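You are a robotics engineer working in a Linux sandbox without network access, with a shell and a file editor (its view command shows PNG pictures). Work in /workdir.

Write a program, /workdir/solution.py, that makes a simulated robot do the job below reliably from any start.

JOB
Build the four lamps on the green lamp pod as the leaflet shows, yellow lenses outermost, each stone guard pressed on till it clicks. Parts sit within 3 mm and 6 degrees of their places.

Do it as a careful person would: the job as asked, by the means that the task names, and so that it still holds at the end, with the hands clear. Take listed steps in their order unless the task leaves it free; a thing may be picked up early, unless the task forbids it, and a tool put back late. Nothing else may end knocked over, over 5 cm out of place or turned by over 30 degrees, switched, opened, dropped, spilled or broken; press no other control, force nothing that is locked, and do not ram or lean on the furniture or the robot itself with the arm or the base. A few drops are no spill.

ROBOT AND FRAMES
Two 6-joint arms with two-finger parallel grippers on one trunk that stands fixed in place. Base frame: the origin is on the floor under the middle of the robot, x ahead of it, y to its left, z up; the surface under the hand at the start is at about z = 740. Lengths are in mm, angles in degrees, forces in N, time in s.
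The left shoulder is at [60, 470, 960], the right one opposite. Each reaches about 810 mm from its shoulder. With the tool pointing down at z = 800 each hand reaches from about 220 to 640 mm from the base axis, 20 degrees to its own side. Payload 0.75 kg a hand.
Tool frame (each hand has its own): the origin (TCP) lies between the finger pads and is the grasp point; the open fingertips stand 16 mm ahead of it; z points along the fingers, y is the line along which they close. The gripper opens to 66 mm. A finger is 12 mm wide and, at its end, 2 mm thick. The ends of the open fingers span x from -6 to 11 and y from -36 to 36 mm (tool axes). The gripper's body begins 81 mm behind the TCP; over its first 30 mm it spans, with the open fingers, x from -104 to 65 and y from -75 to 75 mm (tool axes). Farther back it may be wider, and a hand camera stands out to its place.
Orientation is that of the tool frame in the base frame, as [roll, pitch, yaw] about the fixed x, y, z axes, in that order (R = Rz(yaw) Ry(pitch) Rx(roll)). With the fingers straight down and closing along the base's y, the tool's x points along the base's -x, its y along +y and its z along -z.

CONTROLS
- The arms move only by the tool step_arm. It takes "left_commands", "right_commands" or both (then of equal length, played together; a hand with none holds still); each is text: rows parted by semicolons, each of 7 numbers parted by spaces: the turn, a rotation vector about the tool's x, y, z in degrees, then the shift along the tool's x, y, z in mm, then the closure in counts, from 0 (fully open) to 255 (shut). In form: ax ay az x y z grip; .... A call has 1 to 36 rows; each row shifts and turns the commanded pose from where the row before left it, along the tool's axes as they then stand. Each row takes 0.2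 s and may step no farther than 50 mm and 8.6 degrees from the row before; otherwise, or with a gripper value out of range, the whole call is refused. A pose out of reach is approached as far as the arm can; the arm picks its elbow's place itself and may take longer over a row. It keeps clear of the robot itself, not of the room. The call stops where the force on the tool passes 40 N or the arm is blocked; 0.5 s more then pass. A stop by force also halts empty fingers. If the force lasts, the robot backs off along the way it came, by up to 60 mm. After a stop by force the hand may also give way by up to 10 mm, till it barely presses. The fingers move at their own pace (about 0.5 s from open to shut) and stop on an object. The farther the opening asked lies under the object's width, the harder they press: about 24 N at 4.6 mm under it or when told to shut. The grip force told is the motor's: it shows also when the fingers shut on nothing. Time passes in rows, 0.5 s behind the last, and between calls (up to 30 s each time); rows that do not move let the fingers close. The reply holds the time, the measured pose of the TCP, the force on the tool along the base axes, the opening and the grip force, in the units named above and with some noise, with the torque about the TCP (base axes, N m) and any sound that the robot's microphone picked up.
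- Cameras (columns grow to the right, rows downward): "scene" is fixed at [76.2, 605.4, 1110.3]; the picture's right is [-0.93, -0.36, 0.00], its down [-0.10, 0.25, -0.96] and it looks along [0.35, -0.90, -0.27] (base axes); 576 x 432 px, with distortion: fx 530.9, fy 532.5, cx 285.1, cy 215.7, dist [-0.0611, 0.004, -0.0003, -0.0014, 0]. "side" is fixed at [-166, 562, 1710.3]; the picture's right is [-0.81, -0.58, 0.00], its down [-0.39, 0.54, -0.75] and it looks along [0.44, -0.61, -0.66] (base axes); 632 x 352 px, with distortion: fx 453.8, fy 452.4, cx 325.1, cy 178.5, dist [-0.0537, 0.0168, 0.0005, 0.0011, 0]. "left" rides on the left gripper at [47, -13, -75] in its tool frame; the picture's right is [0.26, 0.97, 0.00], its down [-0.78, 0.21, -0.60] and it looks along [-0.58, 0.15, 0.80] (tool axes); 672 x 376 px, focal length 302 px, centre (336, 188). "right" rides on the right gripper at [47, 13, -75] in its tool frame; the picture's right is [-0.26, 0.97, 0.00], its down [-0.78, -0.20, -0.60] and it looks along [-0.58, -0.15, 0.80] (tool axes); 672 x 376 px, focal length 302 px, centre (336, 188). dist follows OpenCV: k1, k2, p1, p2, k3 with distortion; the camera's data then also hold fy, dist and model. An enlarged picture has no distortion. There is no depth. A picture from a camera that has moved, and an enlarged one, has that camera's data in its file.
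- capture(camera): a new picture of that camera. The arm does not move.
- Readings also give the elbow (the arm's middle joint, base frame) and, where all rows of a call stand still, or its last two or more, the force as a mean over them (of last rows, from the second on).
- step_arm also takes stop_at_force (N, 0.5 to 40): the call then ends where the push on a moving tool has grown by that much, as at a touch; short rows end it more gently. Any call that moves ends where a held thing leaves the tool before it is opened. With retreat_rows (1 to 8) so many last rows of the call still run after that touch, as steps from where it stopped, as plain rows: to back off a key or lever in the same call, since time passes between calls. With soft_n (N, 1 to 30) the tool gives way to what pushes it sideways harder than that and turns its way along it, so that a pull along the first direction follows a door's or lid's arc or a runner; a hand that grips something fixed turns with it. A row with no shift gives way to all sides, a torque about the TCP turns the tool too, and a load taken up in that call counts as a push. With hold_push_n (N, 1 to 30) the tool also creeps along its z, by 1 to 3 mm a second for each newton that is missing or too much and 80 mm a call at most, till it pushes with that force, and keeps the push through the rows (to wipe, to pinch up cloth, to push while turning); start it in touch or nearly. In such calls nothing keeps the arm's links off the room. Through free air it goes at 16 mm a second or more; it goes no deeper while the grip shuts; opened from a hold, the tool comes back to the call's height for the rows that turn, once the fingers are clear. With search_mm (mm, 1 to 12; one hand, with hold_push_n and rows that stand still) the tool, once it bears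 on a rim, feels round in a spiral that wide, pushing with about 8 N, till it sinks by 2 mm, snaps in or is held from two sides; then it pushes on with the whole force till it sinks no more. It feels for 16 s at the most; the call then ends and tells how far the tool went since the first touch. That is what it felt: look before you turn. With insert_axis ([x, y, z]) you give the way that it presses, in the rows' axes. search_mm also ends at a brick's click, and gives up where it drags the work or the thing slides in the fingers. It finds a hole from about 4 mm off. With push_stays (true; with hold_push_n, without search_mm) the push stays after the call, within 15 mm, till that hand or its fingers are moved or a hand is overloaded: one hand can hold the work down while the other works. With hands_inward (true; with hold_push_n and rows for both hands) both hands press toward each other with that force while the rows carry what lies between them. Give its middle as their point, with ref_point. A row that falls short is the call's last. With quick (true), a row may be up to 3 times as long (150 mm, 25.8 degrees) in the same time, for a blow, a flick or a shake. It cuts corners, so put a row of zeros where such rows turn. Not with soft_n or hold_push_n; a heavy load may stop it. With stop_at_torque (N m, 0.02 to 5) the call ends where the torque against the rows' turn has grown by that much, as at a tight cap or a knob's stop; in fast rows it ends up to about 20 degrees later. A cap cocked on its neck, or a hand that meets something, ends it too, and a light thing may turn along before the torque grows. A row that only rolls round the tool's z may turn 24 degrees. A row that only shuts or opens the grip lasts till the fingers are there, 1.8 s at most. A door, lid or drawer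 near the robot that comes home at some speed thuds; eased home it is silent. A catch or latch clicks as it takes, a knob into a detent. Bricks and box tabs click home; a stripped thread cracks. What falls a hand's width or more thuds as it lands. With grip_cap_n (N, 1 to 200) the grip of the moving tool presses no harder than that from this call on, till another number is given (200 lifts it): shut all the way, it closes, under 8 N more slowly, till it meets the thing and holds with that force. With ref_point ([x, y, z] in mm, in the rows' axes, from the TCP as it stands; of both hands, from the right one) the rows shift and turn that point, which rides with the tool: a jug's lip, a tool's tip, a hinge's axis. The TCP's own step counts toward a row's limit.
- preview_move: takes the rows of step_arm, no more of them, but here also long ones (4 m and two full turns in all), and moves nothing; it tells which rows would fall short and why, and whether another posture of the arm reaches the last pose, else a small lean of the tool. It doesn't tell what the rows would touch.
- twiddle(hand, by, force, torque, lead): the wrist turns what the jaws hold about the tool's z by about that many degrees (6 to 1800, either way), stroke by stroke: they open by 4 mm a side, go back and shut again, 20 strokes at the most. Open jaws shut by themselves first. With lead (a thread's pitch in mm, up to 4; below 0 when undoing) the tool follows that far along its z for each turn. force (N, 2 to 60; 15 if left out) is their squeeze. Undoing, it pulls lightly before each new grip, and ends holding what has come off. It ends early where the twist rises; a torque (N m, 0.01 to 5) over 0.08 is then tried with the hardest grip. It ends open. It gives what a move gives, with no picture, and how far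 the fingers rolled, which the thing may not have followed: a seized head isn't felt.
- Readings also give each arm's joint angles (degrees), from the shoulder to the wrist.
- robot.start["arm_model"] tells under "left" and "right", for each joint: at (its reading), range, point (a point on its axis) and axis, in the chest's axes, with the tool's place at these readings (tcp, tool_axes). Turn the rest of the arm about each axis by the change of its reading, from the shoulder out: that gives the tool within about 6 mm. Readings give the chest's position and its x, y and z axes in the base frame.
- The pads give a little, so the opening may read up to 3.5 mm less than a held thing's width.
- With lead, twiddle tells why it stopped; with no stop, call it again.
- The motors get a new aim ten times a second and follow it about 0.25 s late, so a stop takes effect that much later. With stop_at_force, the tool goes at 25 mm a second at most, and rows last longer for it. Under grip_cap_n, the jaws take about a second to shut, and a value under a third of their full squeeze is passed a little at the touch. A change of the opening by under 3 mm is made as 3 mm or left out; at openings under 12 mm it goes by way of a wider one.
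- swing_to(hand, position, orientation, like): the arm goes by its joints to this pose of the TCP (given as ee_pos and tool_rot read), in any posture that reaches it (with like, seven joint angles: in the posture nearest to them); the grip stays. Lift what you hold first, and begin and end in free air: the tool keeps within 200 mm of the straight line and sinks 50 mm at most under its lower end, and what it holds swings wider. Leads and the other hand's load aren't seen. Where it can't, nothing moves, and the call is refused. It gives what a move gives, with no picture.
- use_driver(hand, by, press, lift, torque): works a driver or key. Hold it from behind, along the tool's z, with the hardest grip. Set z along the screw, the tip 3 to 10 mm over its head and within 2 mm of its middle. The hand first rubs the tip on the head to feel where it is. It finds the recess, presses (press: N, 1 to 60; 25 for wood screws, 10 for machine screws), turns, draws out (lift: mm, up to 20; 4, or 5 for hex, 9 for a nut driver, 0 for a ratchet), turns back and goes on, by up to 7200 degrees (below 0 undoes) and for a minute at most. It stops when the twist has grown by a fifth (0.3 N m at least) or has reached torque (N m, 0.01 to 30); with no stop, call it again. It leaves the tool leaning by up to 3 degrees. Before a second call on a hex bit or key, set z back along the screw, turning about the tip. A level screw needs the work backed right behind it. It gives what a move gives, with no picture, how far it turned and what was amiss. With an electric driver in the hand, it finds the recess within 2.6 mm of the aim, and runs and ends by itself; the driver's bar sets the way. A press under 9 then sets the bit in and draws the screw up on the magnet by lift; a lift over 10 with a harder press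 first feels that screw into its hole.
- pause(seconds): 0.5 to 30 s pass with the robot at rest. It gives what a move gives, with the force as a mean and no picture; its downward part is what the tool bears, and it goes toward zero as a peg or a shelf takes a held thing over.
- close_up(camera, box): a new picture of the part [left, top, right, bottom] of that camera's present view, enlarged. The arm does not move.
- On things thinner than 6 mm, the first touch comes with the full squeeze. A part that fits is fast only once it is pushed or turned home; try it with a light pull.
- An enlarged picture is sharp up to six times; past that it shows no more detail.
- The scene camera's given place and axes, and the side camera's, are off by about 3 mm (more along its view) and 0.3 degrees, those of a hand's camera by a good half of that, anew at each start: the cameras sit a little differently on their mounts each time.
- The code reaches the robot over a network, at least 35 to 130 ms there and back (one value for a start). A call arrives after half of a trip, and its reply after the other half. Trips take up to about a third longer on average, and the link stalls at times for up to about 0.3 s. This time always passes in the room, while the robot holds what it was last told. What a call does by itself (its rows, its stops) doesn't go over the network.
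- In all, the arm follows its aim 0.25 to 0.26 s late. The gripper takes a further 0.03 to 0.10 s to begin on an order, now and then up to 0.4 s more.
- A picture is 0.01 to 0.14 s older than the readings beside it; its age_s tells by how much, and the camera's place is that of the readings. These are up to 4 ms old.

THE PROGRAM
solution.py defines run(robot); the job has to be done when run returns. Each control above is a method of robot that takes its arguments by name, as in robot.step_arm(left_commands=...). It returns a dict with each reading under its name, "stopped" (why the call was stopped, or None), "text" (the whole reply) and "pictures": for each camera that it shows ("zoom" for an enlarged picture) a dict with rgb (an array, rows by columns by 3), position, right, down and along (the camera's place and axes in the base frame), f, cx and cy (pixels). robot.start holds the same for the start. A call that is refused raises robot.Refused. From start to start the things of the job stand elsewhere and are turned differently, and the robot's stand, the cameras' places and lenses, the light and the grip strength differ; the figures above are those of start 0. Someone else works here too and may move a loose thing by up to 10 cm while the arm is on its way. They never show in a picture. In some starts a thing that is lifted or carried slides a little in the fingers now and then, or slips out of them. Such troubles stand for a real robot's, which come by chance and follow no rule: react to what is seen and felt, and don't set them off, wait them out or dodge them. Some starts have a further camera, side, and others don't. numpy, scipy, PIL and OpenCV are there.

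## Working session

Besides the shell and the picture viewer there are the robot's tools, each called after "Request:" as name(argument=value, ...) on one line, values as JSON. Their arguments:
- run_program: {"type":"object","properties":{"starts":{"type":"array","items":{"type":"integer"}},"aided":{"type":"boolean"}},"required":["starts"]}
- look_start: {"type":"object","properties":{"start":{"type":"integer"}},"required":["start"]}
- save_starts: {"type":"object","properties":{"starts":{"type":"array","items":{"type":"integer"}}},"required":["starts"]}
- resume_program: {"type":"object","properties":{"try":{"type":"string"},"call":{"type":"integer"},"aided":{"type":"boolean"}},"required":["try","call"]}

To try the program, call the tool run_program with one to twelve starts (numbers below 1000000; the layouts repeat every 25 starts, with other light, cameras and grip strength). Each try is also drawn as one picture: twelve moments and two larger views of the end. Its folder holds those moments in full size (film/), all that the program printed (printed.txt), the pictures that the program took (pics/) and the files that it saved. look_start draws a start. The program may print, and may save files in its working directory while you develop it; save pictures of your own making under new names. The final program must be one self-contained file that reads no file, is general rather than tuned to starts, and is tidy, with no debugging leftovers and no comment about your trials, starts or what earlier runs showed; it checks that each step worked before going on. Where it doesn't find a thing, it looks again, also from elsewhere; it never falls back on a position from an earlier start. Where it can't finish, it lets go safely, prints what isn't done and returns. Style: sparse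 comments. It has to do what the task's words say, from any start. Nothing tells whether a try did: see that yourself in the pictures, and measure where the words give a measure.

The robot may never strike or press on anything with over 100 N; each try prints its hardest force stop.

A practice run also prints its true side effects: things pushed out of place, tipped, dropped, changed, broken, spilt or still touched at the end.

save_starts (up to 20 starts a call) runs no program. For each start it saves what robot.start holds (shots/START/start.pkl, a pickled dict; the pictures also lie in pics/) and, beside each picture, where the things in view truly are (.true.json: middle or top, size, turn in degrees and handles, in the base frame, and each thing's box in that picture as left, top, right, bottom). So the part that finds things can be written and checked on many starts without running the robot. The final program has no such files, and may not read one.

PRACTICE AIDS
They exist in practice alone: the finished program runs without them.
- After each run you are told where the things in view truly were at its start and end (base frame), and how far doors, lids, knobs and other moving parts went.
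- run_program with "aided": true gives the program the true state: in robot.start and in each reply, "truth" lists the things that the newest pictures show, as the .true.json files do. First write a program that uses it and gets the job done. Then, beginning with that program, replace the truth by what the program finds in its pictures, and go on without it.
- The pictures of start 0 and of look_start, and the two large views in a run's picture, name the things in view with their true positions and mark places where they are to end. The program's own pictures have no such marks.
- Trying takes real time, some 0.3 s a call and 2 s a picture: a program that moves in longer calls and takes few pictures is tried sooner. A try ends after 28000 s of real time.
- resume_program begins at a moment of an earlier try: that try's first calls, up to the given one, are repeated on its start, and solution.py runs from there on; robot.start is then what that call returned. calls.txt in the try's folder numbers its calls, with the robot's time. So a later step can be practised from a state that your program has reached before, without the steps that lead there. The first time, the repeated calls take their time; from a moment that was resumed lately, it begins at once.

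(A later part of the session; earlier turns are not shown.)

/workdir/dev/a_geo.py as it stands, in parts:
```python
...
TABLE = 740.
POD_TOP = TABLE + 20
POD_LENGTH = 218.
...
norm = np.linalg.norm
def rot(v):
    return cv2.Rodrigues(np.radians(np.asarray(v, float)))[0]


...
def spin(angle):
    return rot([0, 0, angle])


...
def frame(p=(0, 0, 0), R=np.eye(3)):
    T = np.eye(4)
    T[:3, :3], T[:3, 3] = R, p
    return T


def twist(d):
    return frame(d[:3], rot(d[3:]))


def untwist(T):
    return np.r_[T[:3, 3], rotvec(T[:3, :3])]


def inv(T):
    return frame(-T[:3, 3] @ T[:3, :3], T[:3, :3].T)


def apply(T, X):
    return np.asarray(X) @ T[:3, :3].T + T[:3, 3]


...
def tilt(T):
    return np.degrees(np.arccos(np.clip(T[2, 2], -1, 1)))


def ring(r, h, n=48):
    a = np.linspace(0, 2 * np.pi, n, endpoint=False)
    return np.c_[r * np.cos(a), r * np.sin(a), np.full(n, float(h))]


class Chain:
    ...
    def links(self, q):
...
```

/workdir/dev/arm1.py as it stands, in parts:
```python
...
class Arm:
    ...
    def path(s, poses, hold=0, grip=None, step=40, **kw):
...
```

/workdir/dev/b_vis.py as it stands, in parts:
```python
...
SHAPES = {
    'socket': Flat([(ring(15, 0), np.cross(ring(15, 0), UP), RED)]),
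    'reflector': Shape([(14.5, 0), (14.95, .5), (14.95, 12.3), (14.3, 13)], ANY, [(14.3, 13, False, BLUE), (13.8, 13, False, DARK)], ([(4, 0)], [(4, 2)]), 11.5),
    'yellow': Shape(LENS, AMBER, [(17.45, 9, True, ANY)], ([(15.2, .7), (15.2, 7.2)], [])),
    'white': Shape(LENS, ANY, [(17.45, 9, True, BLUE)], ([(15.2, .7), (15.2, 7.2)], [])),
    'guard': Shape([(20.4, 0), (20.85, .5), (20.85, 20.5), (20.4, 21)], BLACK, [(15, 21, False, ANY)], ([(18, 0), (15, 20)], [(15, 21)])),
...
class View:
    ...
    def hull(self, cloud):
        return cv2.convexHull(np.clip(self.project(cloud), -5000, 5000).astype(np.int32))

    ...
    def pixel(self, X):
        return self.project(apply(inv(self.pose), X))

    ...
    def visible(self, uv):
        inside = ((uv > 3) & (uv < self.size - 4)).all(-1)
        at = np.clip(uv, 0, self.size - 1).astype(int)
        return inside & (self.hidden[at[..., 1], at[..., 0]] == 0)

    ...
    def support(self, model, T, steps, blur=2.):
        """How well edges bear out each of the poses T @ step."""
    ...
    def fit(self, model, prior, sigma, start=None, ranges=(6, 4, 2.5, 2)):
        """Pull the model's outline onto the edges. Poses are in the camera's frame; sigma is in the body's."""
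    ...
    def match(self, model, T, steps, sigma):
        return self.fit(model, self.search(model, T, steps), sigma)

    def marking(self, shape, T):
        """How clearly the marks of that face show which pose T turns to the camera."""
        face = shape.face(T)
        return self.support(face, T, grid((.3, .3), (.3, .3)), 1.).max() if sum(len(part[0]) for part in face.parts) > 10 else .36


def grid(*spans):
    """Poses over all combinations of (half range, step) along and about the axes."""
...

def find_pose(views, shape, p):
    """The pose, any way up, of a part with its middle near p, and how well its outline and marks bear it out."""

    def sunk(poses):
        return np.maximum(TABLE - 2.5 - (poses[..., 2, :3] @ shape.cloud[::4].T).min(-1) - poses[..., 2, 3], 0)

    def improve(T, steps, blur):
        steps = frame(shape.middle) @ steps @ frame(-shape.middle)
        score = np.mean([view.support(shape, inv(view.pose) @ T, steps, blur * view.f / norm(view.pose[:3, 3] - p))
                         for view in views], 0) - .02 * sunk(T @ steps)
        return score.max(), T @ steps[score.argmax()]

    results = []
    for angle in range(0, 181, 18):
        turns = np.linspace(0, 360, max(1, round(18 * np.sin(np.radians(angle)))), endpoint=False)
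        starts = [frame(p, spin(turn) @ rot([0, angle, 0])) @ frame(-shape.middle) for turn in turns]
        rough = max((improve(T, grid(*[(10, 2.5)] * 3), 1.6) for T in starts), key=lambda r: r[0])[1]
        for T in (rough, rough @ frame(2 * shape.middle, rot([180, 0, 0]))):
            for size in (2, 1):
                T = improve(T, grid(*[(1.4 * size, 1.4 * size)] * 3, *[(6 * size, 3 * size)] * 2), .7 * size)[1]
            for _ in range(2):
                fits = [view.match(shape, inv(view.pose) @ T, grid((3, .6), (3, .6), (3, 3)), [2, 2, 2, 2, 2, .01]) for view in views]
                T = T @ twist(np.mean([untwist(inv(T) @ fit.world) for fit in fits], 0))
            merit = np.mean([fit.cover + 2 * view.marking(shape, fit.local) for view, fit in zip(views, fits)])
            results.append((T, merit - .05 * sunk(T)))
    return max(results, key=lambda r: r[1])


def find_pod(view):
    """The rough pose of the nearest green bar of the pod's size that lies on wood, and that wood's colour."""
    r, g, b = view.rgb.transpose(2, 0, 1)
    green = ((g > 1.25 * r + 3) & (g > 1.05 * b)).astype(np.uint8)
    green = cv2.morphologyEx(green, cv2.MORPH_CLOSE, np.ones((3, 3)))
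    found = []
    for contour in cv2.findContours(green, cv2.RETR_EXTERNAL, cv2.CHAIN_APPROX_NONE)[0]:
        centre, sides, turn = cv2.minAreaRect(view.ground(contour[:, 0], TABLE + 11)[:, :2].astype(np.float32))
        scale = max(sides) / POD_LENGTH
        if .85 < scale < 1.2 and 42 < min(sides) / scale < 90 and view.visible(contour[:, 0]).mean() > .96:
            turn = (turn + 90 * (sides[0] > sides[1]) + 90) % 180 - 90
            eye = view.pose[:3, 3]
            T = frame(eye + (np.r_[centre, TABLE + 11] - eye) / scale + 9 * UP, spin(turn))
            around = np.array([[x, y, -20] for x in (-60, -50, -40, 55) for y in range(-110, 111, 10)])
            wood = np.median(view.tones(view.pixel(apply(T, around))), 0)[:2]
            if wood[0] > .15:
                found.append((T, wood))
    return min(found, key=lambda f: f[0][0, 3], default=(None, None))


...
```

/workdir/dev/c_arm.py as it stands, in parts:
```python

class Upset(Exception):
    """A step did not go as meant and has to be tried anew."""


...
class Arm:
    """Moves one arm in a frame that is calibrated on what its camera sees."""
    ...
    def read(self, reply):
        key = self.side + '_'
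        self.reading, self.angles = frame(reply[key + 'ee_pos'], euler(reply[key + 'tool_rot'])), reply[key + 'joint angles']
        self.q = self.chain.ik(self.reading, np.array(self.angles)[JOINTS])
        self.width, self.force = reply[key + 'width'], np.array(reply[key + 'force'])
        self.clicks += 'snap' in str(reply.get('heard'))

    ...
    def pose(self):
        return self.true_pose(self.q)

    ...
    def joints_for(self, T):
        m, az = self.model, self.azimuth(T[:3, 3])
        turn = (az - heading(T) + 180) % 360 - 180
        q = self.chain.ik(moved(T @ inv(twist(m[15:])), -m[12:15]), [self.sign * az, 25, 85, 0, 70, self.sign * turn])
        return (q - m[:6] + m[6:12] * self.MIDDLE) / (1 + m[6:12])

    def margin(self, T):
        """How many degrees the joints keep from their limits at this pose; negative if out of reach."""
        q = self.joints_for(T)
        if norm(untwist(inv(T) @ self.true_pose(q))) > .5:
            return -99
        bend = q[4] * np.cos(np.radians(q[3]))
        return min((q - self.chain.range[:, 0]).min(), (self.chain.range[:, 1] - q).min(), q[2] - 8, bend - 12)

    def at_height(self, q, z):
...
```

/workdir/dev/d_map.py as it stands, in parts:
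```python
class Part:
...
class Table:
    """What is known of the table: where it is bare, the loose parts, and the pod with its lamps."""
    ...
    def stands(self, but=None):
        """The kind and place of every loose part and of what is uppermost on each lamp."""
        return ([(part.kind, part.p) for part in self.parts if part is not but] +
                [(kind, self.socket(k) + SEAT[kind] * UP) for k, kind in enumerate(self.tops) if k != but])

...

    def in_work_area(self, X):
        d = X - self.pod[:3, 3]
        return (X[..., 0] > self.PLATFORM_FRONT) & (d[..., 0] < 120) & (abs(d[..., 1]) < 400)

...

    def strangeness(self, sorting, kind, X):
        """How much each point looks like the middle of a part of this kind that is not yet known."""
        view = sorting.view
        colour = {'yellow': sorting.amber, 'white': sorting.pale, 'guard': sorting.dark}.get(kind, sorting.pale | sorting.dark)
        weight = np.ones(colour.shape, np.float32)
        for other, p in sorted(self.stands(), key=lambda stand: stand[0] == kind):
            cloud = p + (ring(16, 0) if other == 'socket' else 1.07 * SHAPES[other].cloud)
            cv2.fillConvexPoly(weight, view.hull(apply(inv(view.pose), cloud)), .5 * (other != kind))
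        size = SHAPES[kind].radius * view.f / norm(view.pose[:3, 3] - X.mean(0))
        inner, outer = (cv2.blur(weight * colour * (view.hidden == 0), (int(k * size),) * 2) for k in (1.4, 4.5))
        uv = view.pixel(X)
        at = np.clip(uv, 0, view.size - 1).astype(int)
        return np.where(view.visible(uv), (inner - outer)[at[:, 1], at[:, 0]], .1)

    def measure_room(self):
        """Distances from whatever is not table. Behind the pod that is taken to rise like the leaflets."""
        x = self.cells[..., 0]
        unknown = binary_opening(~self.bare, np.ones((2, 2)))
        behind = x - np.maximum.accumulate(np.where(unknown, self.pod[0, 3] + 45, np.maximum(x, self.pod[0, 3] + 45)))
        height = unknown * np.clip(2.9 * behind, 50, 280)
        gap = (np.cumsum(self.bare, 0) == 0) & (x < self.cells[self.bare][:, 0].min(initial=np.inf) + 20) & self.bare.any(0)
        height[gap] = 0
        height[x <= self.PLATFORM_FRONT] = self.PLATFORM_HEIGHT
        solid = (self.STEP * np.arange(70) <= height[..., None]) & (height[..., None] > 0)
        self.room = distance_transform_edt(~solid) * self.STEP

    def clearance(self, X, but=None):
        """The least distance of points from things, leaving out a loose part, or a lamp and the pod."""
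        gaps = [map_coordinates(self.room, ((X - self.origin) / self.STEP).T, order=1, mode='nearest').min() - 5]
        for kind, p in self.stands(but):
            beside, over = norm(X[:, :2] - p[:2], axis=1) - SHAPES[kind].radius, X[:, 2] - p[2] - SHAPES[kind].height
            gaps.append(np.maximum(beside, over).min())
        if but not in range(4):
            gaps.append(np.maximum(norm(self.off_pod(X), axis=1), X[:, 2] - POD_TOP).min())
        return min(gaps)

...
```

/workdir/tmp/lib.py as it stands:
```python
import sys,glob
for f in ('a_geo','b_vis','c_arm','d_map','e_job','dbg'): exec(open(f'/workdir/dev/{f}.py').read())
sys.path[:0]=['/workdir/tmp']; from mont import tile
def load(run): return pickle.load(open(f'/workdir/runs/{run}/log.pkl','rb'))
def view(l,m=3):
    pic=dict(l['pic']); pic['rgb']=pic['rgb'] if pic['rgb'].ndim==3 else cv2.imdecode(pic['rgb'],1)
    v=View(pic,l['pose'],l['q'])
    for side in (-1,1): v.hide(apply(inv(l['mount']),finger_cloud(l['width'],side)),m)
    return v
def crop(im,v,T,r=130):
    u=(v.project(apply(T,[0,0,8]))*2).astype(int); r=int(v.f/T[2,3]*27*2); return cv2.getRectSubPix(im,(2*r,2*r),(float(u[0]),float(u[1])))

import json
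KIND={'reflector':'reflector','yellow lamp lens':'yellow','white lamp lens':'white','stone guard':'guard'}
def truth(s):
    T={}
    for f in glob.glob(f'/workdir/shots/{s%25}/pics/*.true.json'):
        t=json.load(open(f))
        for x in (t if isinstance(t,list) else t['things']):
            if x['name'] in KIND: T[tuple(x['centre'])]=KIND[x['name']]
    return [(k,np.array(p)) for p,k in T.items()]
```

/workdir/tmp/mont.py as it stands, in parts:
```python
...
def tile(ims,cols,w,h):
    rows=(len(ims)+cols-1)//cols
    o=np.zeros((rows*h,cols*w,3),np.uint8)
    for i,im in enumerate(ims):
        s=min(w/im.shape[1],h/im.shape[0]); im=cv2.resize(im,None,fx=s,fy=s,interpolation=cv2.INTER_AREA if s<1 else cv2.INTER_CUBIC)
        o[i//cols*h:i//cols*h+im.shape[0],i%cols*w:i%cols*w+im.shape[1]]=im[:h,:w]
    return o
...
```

View /workdir/runs/027_start1/film.png

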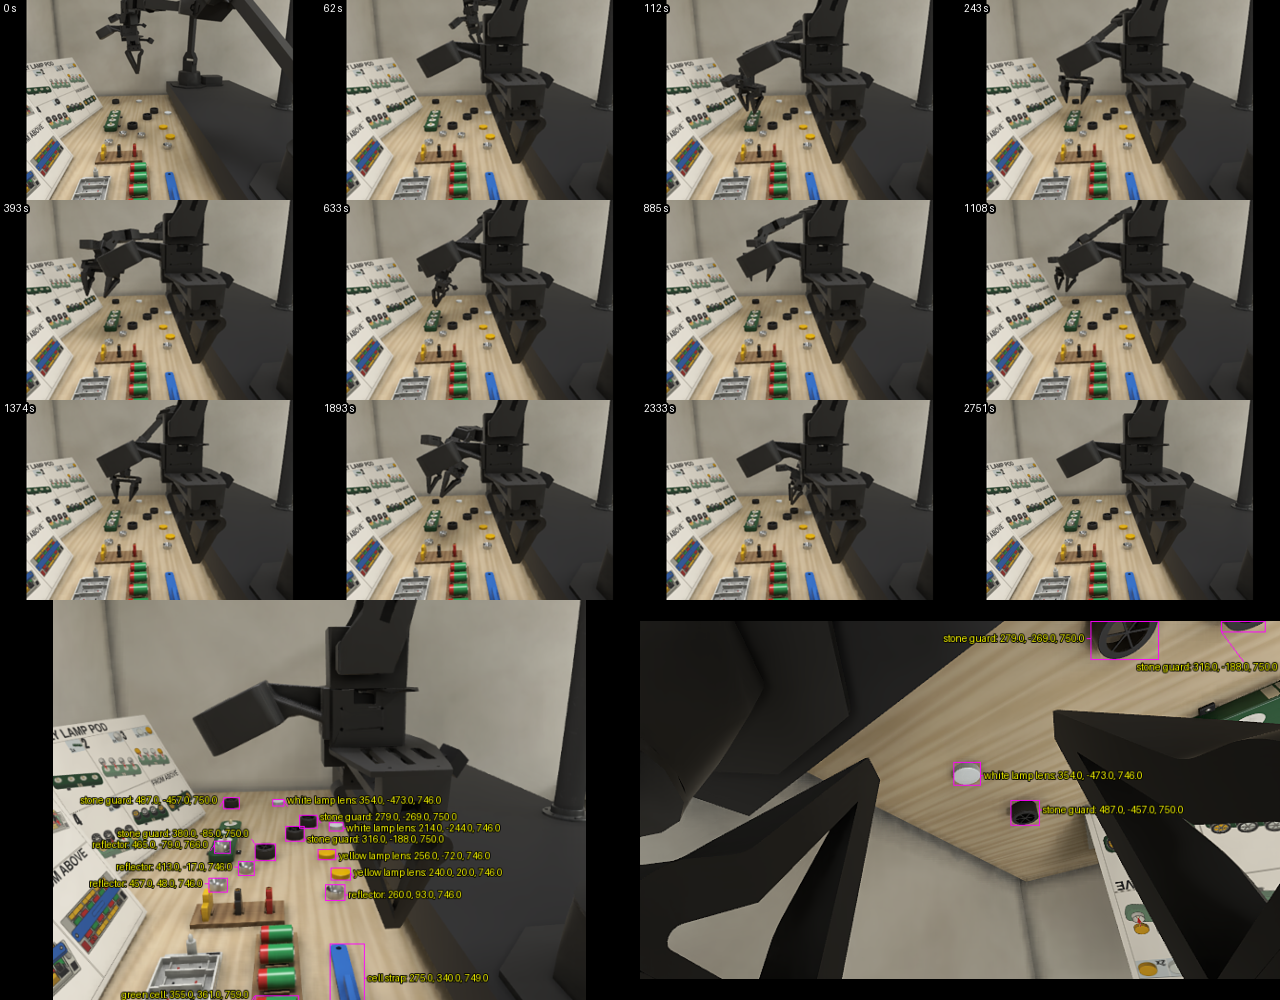

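```bash
cd /workdir && python - <<'E'
exec(open('/workdir/tmp/lib.py').read())
import types,os
A=Arm(types.SimpleNamespace(start=pickle.load(open('/workdir/shots/1/start.pkl','rb'))),'right')
print('home',A.joints_for(A.home))
Q=[]
for d in glob.glob('/workdir/runs/02[45]_start*')+['/workdir/runs/027_start10']:
    if not os.path.exists(d+'/log.pkl'): continue
    Q+=[(l['q'],l['tag'],d[-11:]) for l in pickle.load(open(d+'/log.pkl','rb')) if 'q' in l and l['side']=='right']
Q.sort(key=lambda x:x[0][1]); seen=set()
for q,tag,d in Q[:200]:
    key=(tag,round(q[0]/8),round(q[1]/5))
    if key in seen: continue
    seen.add(key); print(tag,d,q,'elbow',A.chain.links(q)[2][2])
    if len(seen)>12: break
E
grep -h "leant" runs/027_start1/log.txt | cut -c1-30,180-260 | head -3; ls runs/027_start1/pics | tail -3; cat start0/pics/000_side.json | head -c 300
```

```text
home [  5.2 -21.3 135.2   0.   66.1   5.2]
views_of 027_start10 [-11.7 -40.4 151.6  16.9  61.7 -75.2] elbow [ -85.9 -439.8 1227.3]
views_of 027_start10 [-12.1 -40.4 152.3  17.1  61.5 -76. ] elbow [ -85.5 -438.8 1227.4]
survey 027_start10 [ -0.7 -38.5 123.8   3.4  89.8 -54.8] elbow [ -79.9 -468.5 1232.2]
survey 027_start10 [  7.4 -32.4 119.9  -4.1  96.5 -11.5] elbow [ -49.5 -484.2 1245.4]
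survey 027_start10 [ 35.2 -30.5 119.   -1.5  84.4 -19.2] elbow [ -22.5 -528.4 1248.9]
views_of 027_start10 [ 59.  -28.1 144.3 -25.9  64.3  90. ] elbow [  14.2 -546.4 1252.8]
views_of 027_start10 [ 58.7 -27.1 143.7 -25.8  64.1  89.7] elbow [  16.5 -541.8 1254.3]
spot_pod 024_start16 [ 22.1 -24.5 115.7   1.4  87.8 -27.9] elbow [  -5.2 -496.5 1257.8]
see_pod 024_start16 [ 22.1 -24.5 115.7   1.4  87.8 -27.9] elbow [  -5.2 -496.5 1257.8]
survey 027_start10 [  8.6 -24.4 115.3  -5.6 105.5 -10.7] elbow [  -9.  -480.5 1258. ]
survey 027_start10 [  1.8 -24.4 115.3   1.1 104.6  13.4] elbow [  -9.4 -472.2 1258.1]
survey /024_start3 [  0.9 -21.9 128.2   1.8  86.1  16.2] elbow [   3.4 -470.9 1260.8]
survey /024_start0 [ 27.7 -18.  109.7   7.4  96.6  42. ] elbow [  28.3 -486.8 1264. ]
   !! call 192 ['travel'] {'stt upper arm leant on something, up to 21 N': '', 'stopped in row 21 (right hand)'
   !! call 193 ['travel'] {'th
   !! call 194 ['travel'] {'th
996_zoom.png
998_zoom.json
998_zoom.png
{"position": [-166.0, 562.0, 1710.3], "right": [-0.8124, -0.5831, 0.0], "down": [-0.3856, 0.5372, -0.7501], "along": [0.4374, -0.6094, -0.6613], "f": 453.8, "cx": 325.1, "cy": 178.5, "fy": 452.4, "dist": [-0.0537, 0.0168, 0.0005, 0.0011, 0], "model": "radial", "age_s": 0.093}
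```

View /workdir/start0/pics/000_side.png

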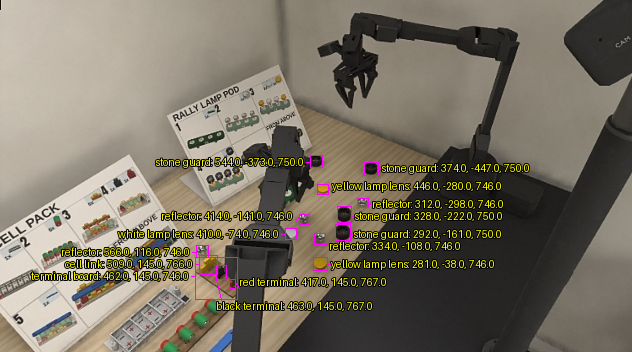

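```bash
cd /workdir && python - <<'E'
exec(open('/workdir/tmp/lib.py').read())
import os
ims=[]
for d in sorted(glob.glob('/workdir/runs/025_start*'))+['/workdir/runs/027_start1','/workdir/runs/027_start10','/workdir/runs/024_start12','/workdir/runs/024_start18']:
    t=pickle.load(open(d+'/log.pkl','rb'))[-1]['table']; c=t['cells'][t['bare']]
    print(d[-11:],'pod',t['pod'][:2,3],[int(c[abs(c[:,0]-x)<10][:,1].min(initial=0)) for x in (220,300,400,500,600)])
    ims.append(cv2.cvtColor(t['bare'][::-1,::-1].astype(np.uint8)*255,cv2.COLOR_GRAY2BGR))
cv2.imwrite('/workdir/tmp/a.png',tile(ims,4,348,200))
# wall foot from the fixed scene camera
for s in (0,1,5,9,12,16):
    st=pickle.load(open(f'/workdir/shots/{s}/start.pkl','rb')); print(s,st['chest position'],st['pictures']['scene']['position'])
E
```

```text
/025_start1 pod [ 465.3 -153.1] [-718, -723, -638, -638, -633]
025_start10 pod [ 518.5 -143.5] [-620, -675, -625, -625, -620]
025_start13 pod [ 569.8 -157.8] [0, -631, -631, -631, -631]
025_start14 pod [ 511.8 -153.3] [-625, -620, -630, -625, -620]
025_start16 pod [ 470.2 -161.6] [-636, -711, -636, -636, -636]
/025_start5 pod [ 562.8 -152. ] [0, -629, -629, -624, -624]
/025_start7 pod [ 569.  -139.3] [-454, -709, -709, -624, -619]
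/025_start9 pod [ 522.6 -166.9] [-629, -634, -639, -644, -639]
/027_start1 pod [ 465.1 -163. ] [-723, -723, -708, -638, -638]
027_start10 pod [ 520.9 -148.9] [-625, -625, -625, -625, -620]
024_start12 pod [ 662.9 -141.2] [0, 0, -624, -629, -629]
024_start18 pod [ 457.6 -196.6] [-669, -669, -669, -669, -664]
0 [0.1, 0.0, 960.1] [  76.2  605.4 1110.3]
1 [0.1, -0.1, 960.2] [ 346.9  714.3 1075.6]
5 [-0.2, -0.0, 960.2] [ 296.5  603.3 1054.5]
9 [0.1, 0.3, 960.1] [ -70.9  410.4 1164.5]
12 [0.2, -0.0, 960.0] [ 333.3  641.  1075.1]
16 [0.1, 0.0, 959.9] [ 431.2  583.1 1038.1]
```

View /workdir/tmp/a.png

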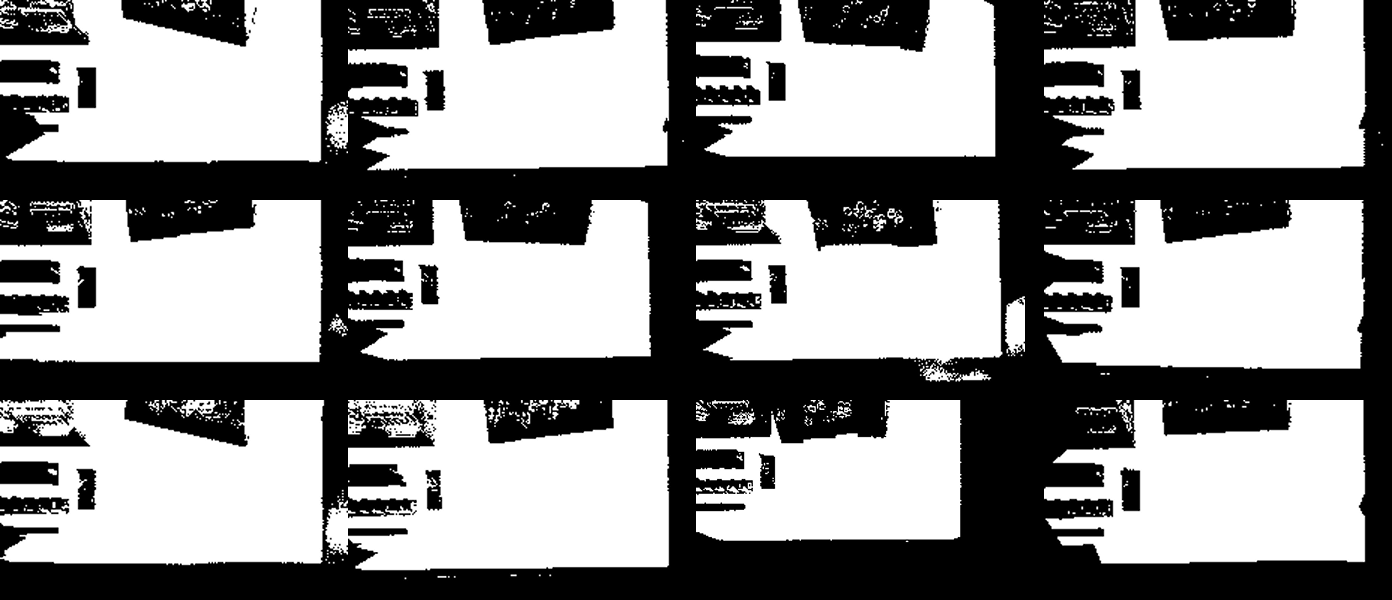

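```bash
cd /workdir && python - <<'E'
p='/workdir/dev/b_vis.py'; s=open(p).read()
old=s[s.index('def find_pose('):s.index('def find_pod(')]
new='''def find_pose(views, shape, p, floor):
    """The pose, any way up, of a part with its middle near p, and the share of its outline that bears it out."""

    def sunk(poses):
        X = shape.cloud[::8] @ np.swapaxes(poses[..., :3, :3], -1, -2) + poses[..., None, :3, 3]
        return np.maximum((floor(X) - X[..., 2]).max(-1) - 2.5, 0)

    def improve(T, steps, blur):
        steps = frame(shape.middle) @ steps @ frame(-shape.middle)
        score = np.mean([view.support(shape, inv(view.pose) @ T, steps, blur * view.f / norm(view.pose[:3, 3] - p))
                         for view in views], 0) - .02 * sunk(T @ steps)
        return score.max(), T @ steps[score.argmax()]

    results = []
    for angle in range(0, 181, 18):
        turns = np.linspace(0, 360, max(1, round(18 * np.sin(np.radians(angle)))), endpoint=False)
        starts = [frame(p, spin(turn) @ rot([0, angle, 0])) @ frame(-shape.middle) for turn in turns]
        rough = max((improve(T, grid(*[(10, 2.5)] * 3), 1.6) for T in starts), key=lambda r: r[0])[1]
        for T in (rough, rough @ frame(2 * shape.middle, rot([180, 0, 0]))):
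            for size in (2, 1):
                T = improve(T, grid(*[(1.4 * size, 1.4 * size)] * 3, *[(6 * size, 3 * size)] * 2), .7 * size)[1]
            for _ in range(2):
                fits = [view.match(shape, inv(view.pose) @ T, grid((3, .6), (3, .6), (3, 3)), [2, 2, 2, 2, 2, .01]) for view in views]
                T = T @ twist(np.mean([untwist(inv(T) @ fit.world) for fit in fits], 0))
            cover, marks = np.mean([(fit.cover, view.marking(shape, fit.local)) for view, fit in zip(views, fits)], 0)
            cover -= .05 * sunk(T)
            results.append((cover + 2 * marks, T, cover))
    global RES; RES = results
    return max(results, key=lambda r: r[0])[1:]


'''
s=s.replace(old,new); open(p,'w').write(s)

p='/workdir/dev/c_arm.py'; s=open(p).read()
s=s.replace('''        bend = q[4] * np.cos(np.radians(q[3]))
        return min((q - self.chain.range[:, 0]).min(), (self.chain.range[:, 1] - q).min(), q[2] - 8, bend - 12)''',
'''        bend = q[4] * np.cos(np.radians(q[3]))
        outward = self.sign * (self.shoulder - self.chain.links(q)[2][2])[1]
        return min((q - self.chain.range[:, 0]).min(), (self.chain.range[:, 1] - q).min(), q[2] - 8, bend - 12, (ELBOW_ROOM - outward) / 3)''')
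s=s.replace('''class Upset(Exception):''','''# How far an elbow may stand out to the side from its shoulder.
ELBOW_ROOM = 90


class Upset(Exception):''')
open(p,'w').write(s)

p='/workdir/dev/d_map.py'; s=open(p).read()
s=s.replace('''    def in_work_area(self, X):''','''    def floor(self, X):
        return np.where((abs(apply(inv(self.pod), X)[..., :2]) < [21, POD_LENGTH / 2 - 6]).all(-1), POD_TOP, TABLE)

    def in_work_area(self, X):''')
s=s.replace('''Behind the pod that is taken to rise like the leaflets."""''','''That is taken to rise like the leaflets behind the pod, and as a wall to the right."""''')
s=s.replace('''        height[x <= self.PLATFORM_FRONT] = self.PLATFORM_HEIGHT
''','''        height[x <= self.PLATFORM_FRONT] = self.PLATFORM_HEIGHT
        beyond = np.cumsum((unknown & (self.cells[..., 1] < self.pod[1, 3] - 440))[:, ::-1], 1)[:, ::-1] > 0
        height[beyond] = np.inf
''')
s=s.replace('''    def clearance(self, X, but=None):
        """The least distance of points from things, leaving out a loose part, or a lamp and the pod."""
        gaps = [map_coordinates(self.room, ((X - self.origin) / self.STEP).T, order=1, mode='nearest').min() - 5]
''','''    def room_at(self, X):
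        return map_coordinates(self.room, ((X - self.origin) / self.STEP).T, order=1, mode='nearest')

    def clearance(self, X, but=None):
        """The least distance of points from things, leaving out a loose part, or a lamp and the pod."""
        gaps = [self.room_at(X).min() - 5]
''')
old=s[s.index('    def strangeness('):s.index('    def measure_room(')]
new='''    def strangeness(self, sorting, kind, X):
        """How much each point looks like the middle of a part of this kind that is not yet known."""
        view = sorting.view
        colour = {'yellow': sorting.amber, 'white': sorting.pale, 'guard': sorting.dark}.get(kind, sorting.pale | sorting.dark)
        colour = (colour & (view.hidden == 0)).astype(np.float32)
        for other, p in self.stands():
            if p[2] < POD_TOP or other == kind or other in ('socket', 'reflector') and kind in ('reflector', 'white'):
                cloud = ring(16, 0) if other == 'socket' else SHAPES[other].cloud * (1.05 if p[2] >= POD_TOP else 1.35)
                cv2.fillConvexPoly(colour, view.hull(apply(inv(view.pose), p + cloud)), 0)
        size = SHAPES[kind].radius * view.f / norm(view.pose[:3, 3] - X.mean(0))
        inner, outer = (cv2.blur(colour, (int(k * size),) * 2) for k in (1.4, 4.5))
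        uv = view.pixel(X)
        at = np.clip(uv, 0, view.size - 1).astype(int)
        return np.where(view.visible(uv), (inner - outer)[at[:, 1], at[:, 0]], .05)

'''
s=s.replace(old,new)
open(p,'w').write(s)
E
cat > tmp/st5.py <<'E'
import sys; exec(open('/workdir/tmp/lib.py').read())
def table_of(run,l):
    t=Table(l['hunt'][2]); d=load_cached(run)[-1]['table']
    t.origin,t.cells,t.bare=d['origin'],d['cells'],d['bare']; t.tops=l['hunt'][3]; t.parts=[Part(*x) for x in l['hunt'][4]]; t.measure_room(); return t
C={}
def load_cached(r):
    if r not in C: C[r]=load(r)
    return C[r]
if __name__=='__main__':
  run=sys.argv[1]; L=load_cached(run); seen=[]
  for n,l in enumerate(L):
    if 'hunt' in l: h=l
    if 'examined' in l and not ('examined' in L[n-1] and np.allclose(L[n-1]['examined'],l['examined'])):
        p=l['examined']
        if any(norm(p-s)<14 for s in seen): continue
        seen.append(p); ls=[x for x in L[n:n+3] if 'examined' in x and np.allclose(x['examined'],p)]
        t=table_of(run,h); kind=h['hunt'][0]
        T,c=find_pose([view(x) for x in ls],SHAPES[kind],p,t.floor); m=max(r[0] for r in RES); mid=apply(T,SHAPES[kind].middle)
        true=any(x[0]==kind and norm(x[1]-mid)<16 for x in l['truth'])
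        print(run[4:],n,mid.round(),'tilt %.0f cover %.2f merit %.2f room %.0f'%(tilt(T),c,m,t.room_at(p[None])[0]),'TRUE'*true,flush=True)
E
export OMP_NUM_THREADS=1; python tmp/st5.py 027_start1 > tmp/o0 & OMP_NUM_THREADS=1 python tmp/st5.py 027_start10 > tmp/o1; wait; cat tmp/o0 tmp/o1 | sed 's/\[ */[/; s/ *\]/]/' | awk '{for(i=1;i<=NF;i++) if($i=="cover") c=$(i+1); if (c>0.33) print}'
```

```text
start1 30 [466. -82. 765.] tilt 2 cover 0.56 merit 1.74 room 149 TRUE
start1 33 [467. -83. 766.] tilt 166 cover 0.64 merit 1.68 room 168 TRUE
start1 74 [553. 139. 756.] tilt 49 cover 0.35 merit 1.60 room 11 
start1 79 [317. -190.  753.] tilt 177 cover 0.58 merit 1.08 room 132 
start10 29 [616. -42. 754.] tilt 69 cover 0.44 merit 1.64 room 10 
start10 40 [615. -42. 753.] tilt 68 cover 0.35 merit 1.58 room 0 
start10 69 [515. -366.  759.] tilt 170 cover 0.65 merit 0.90 room 134 
start10 249 [635.  66. 752.] tilt 90 cover 0.72 merit 1.58 room 91 TRUE
```

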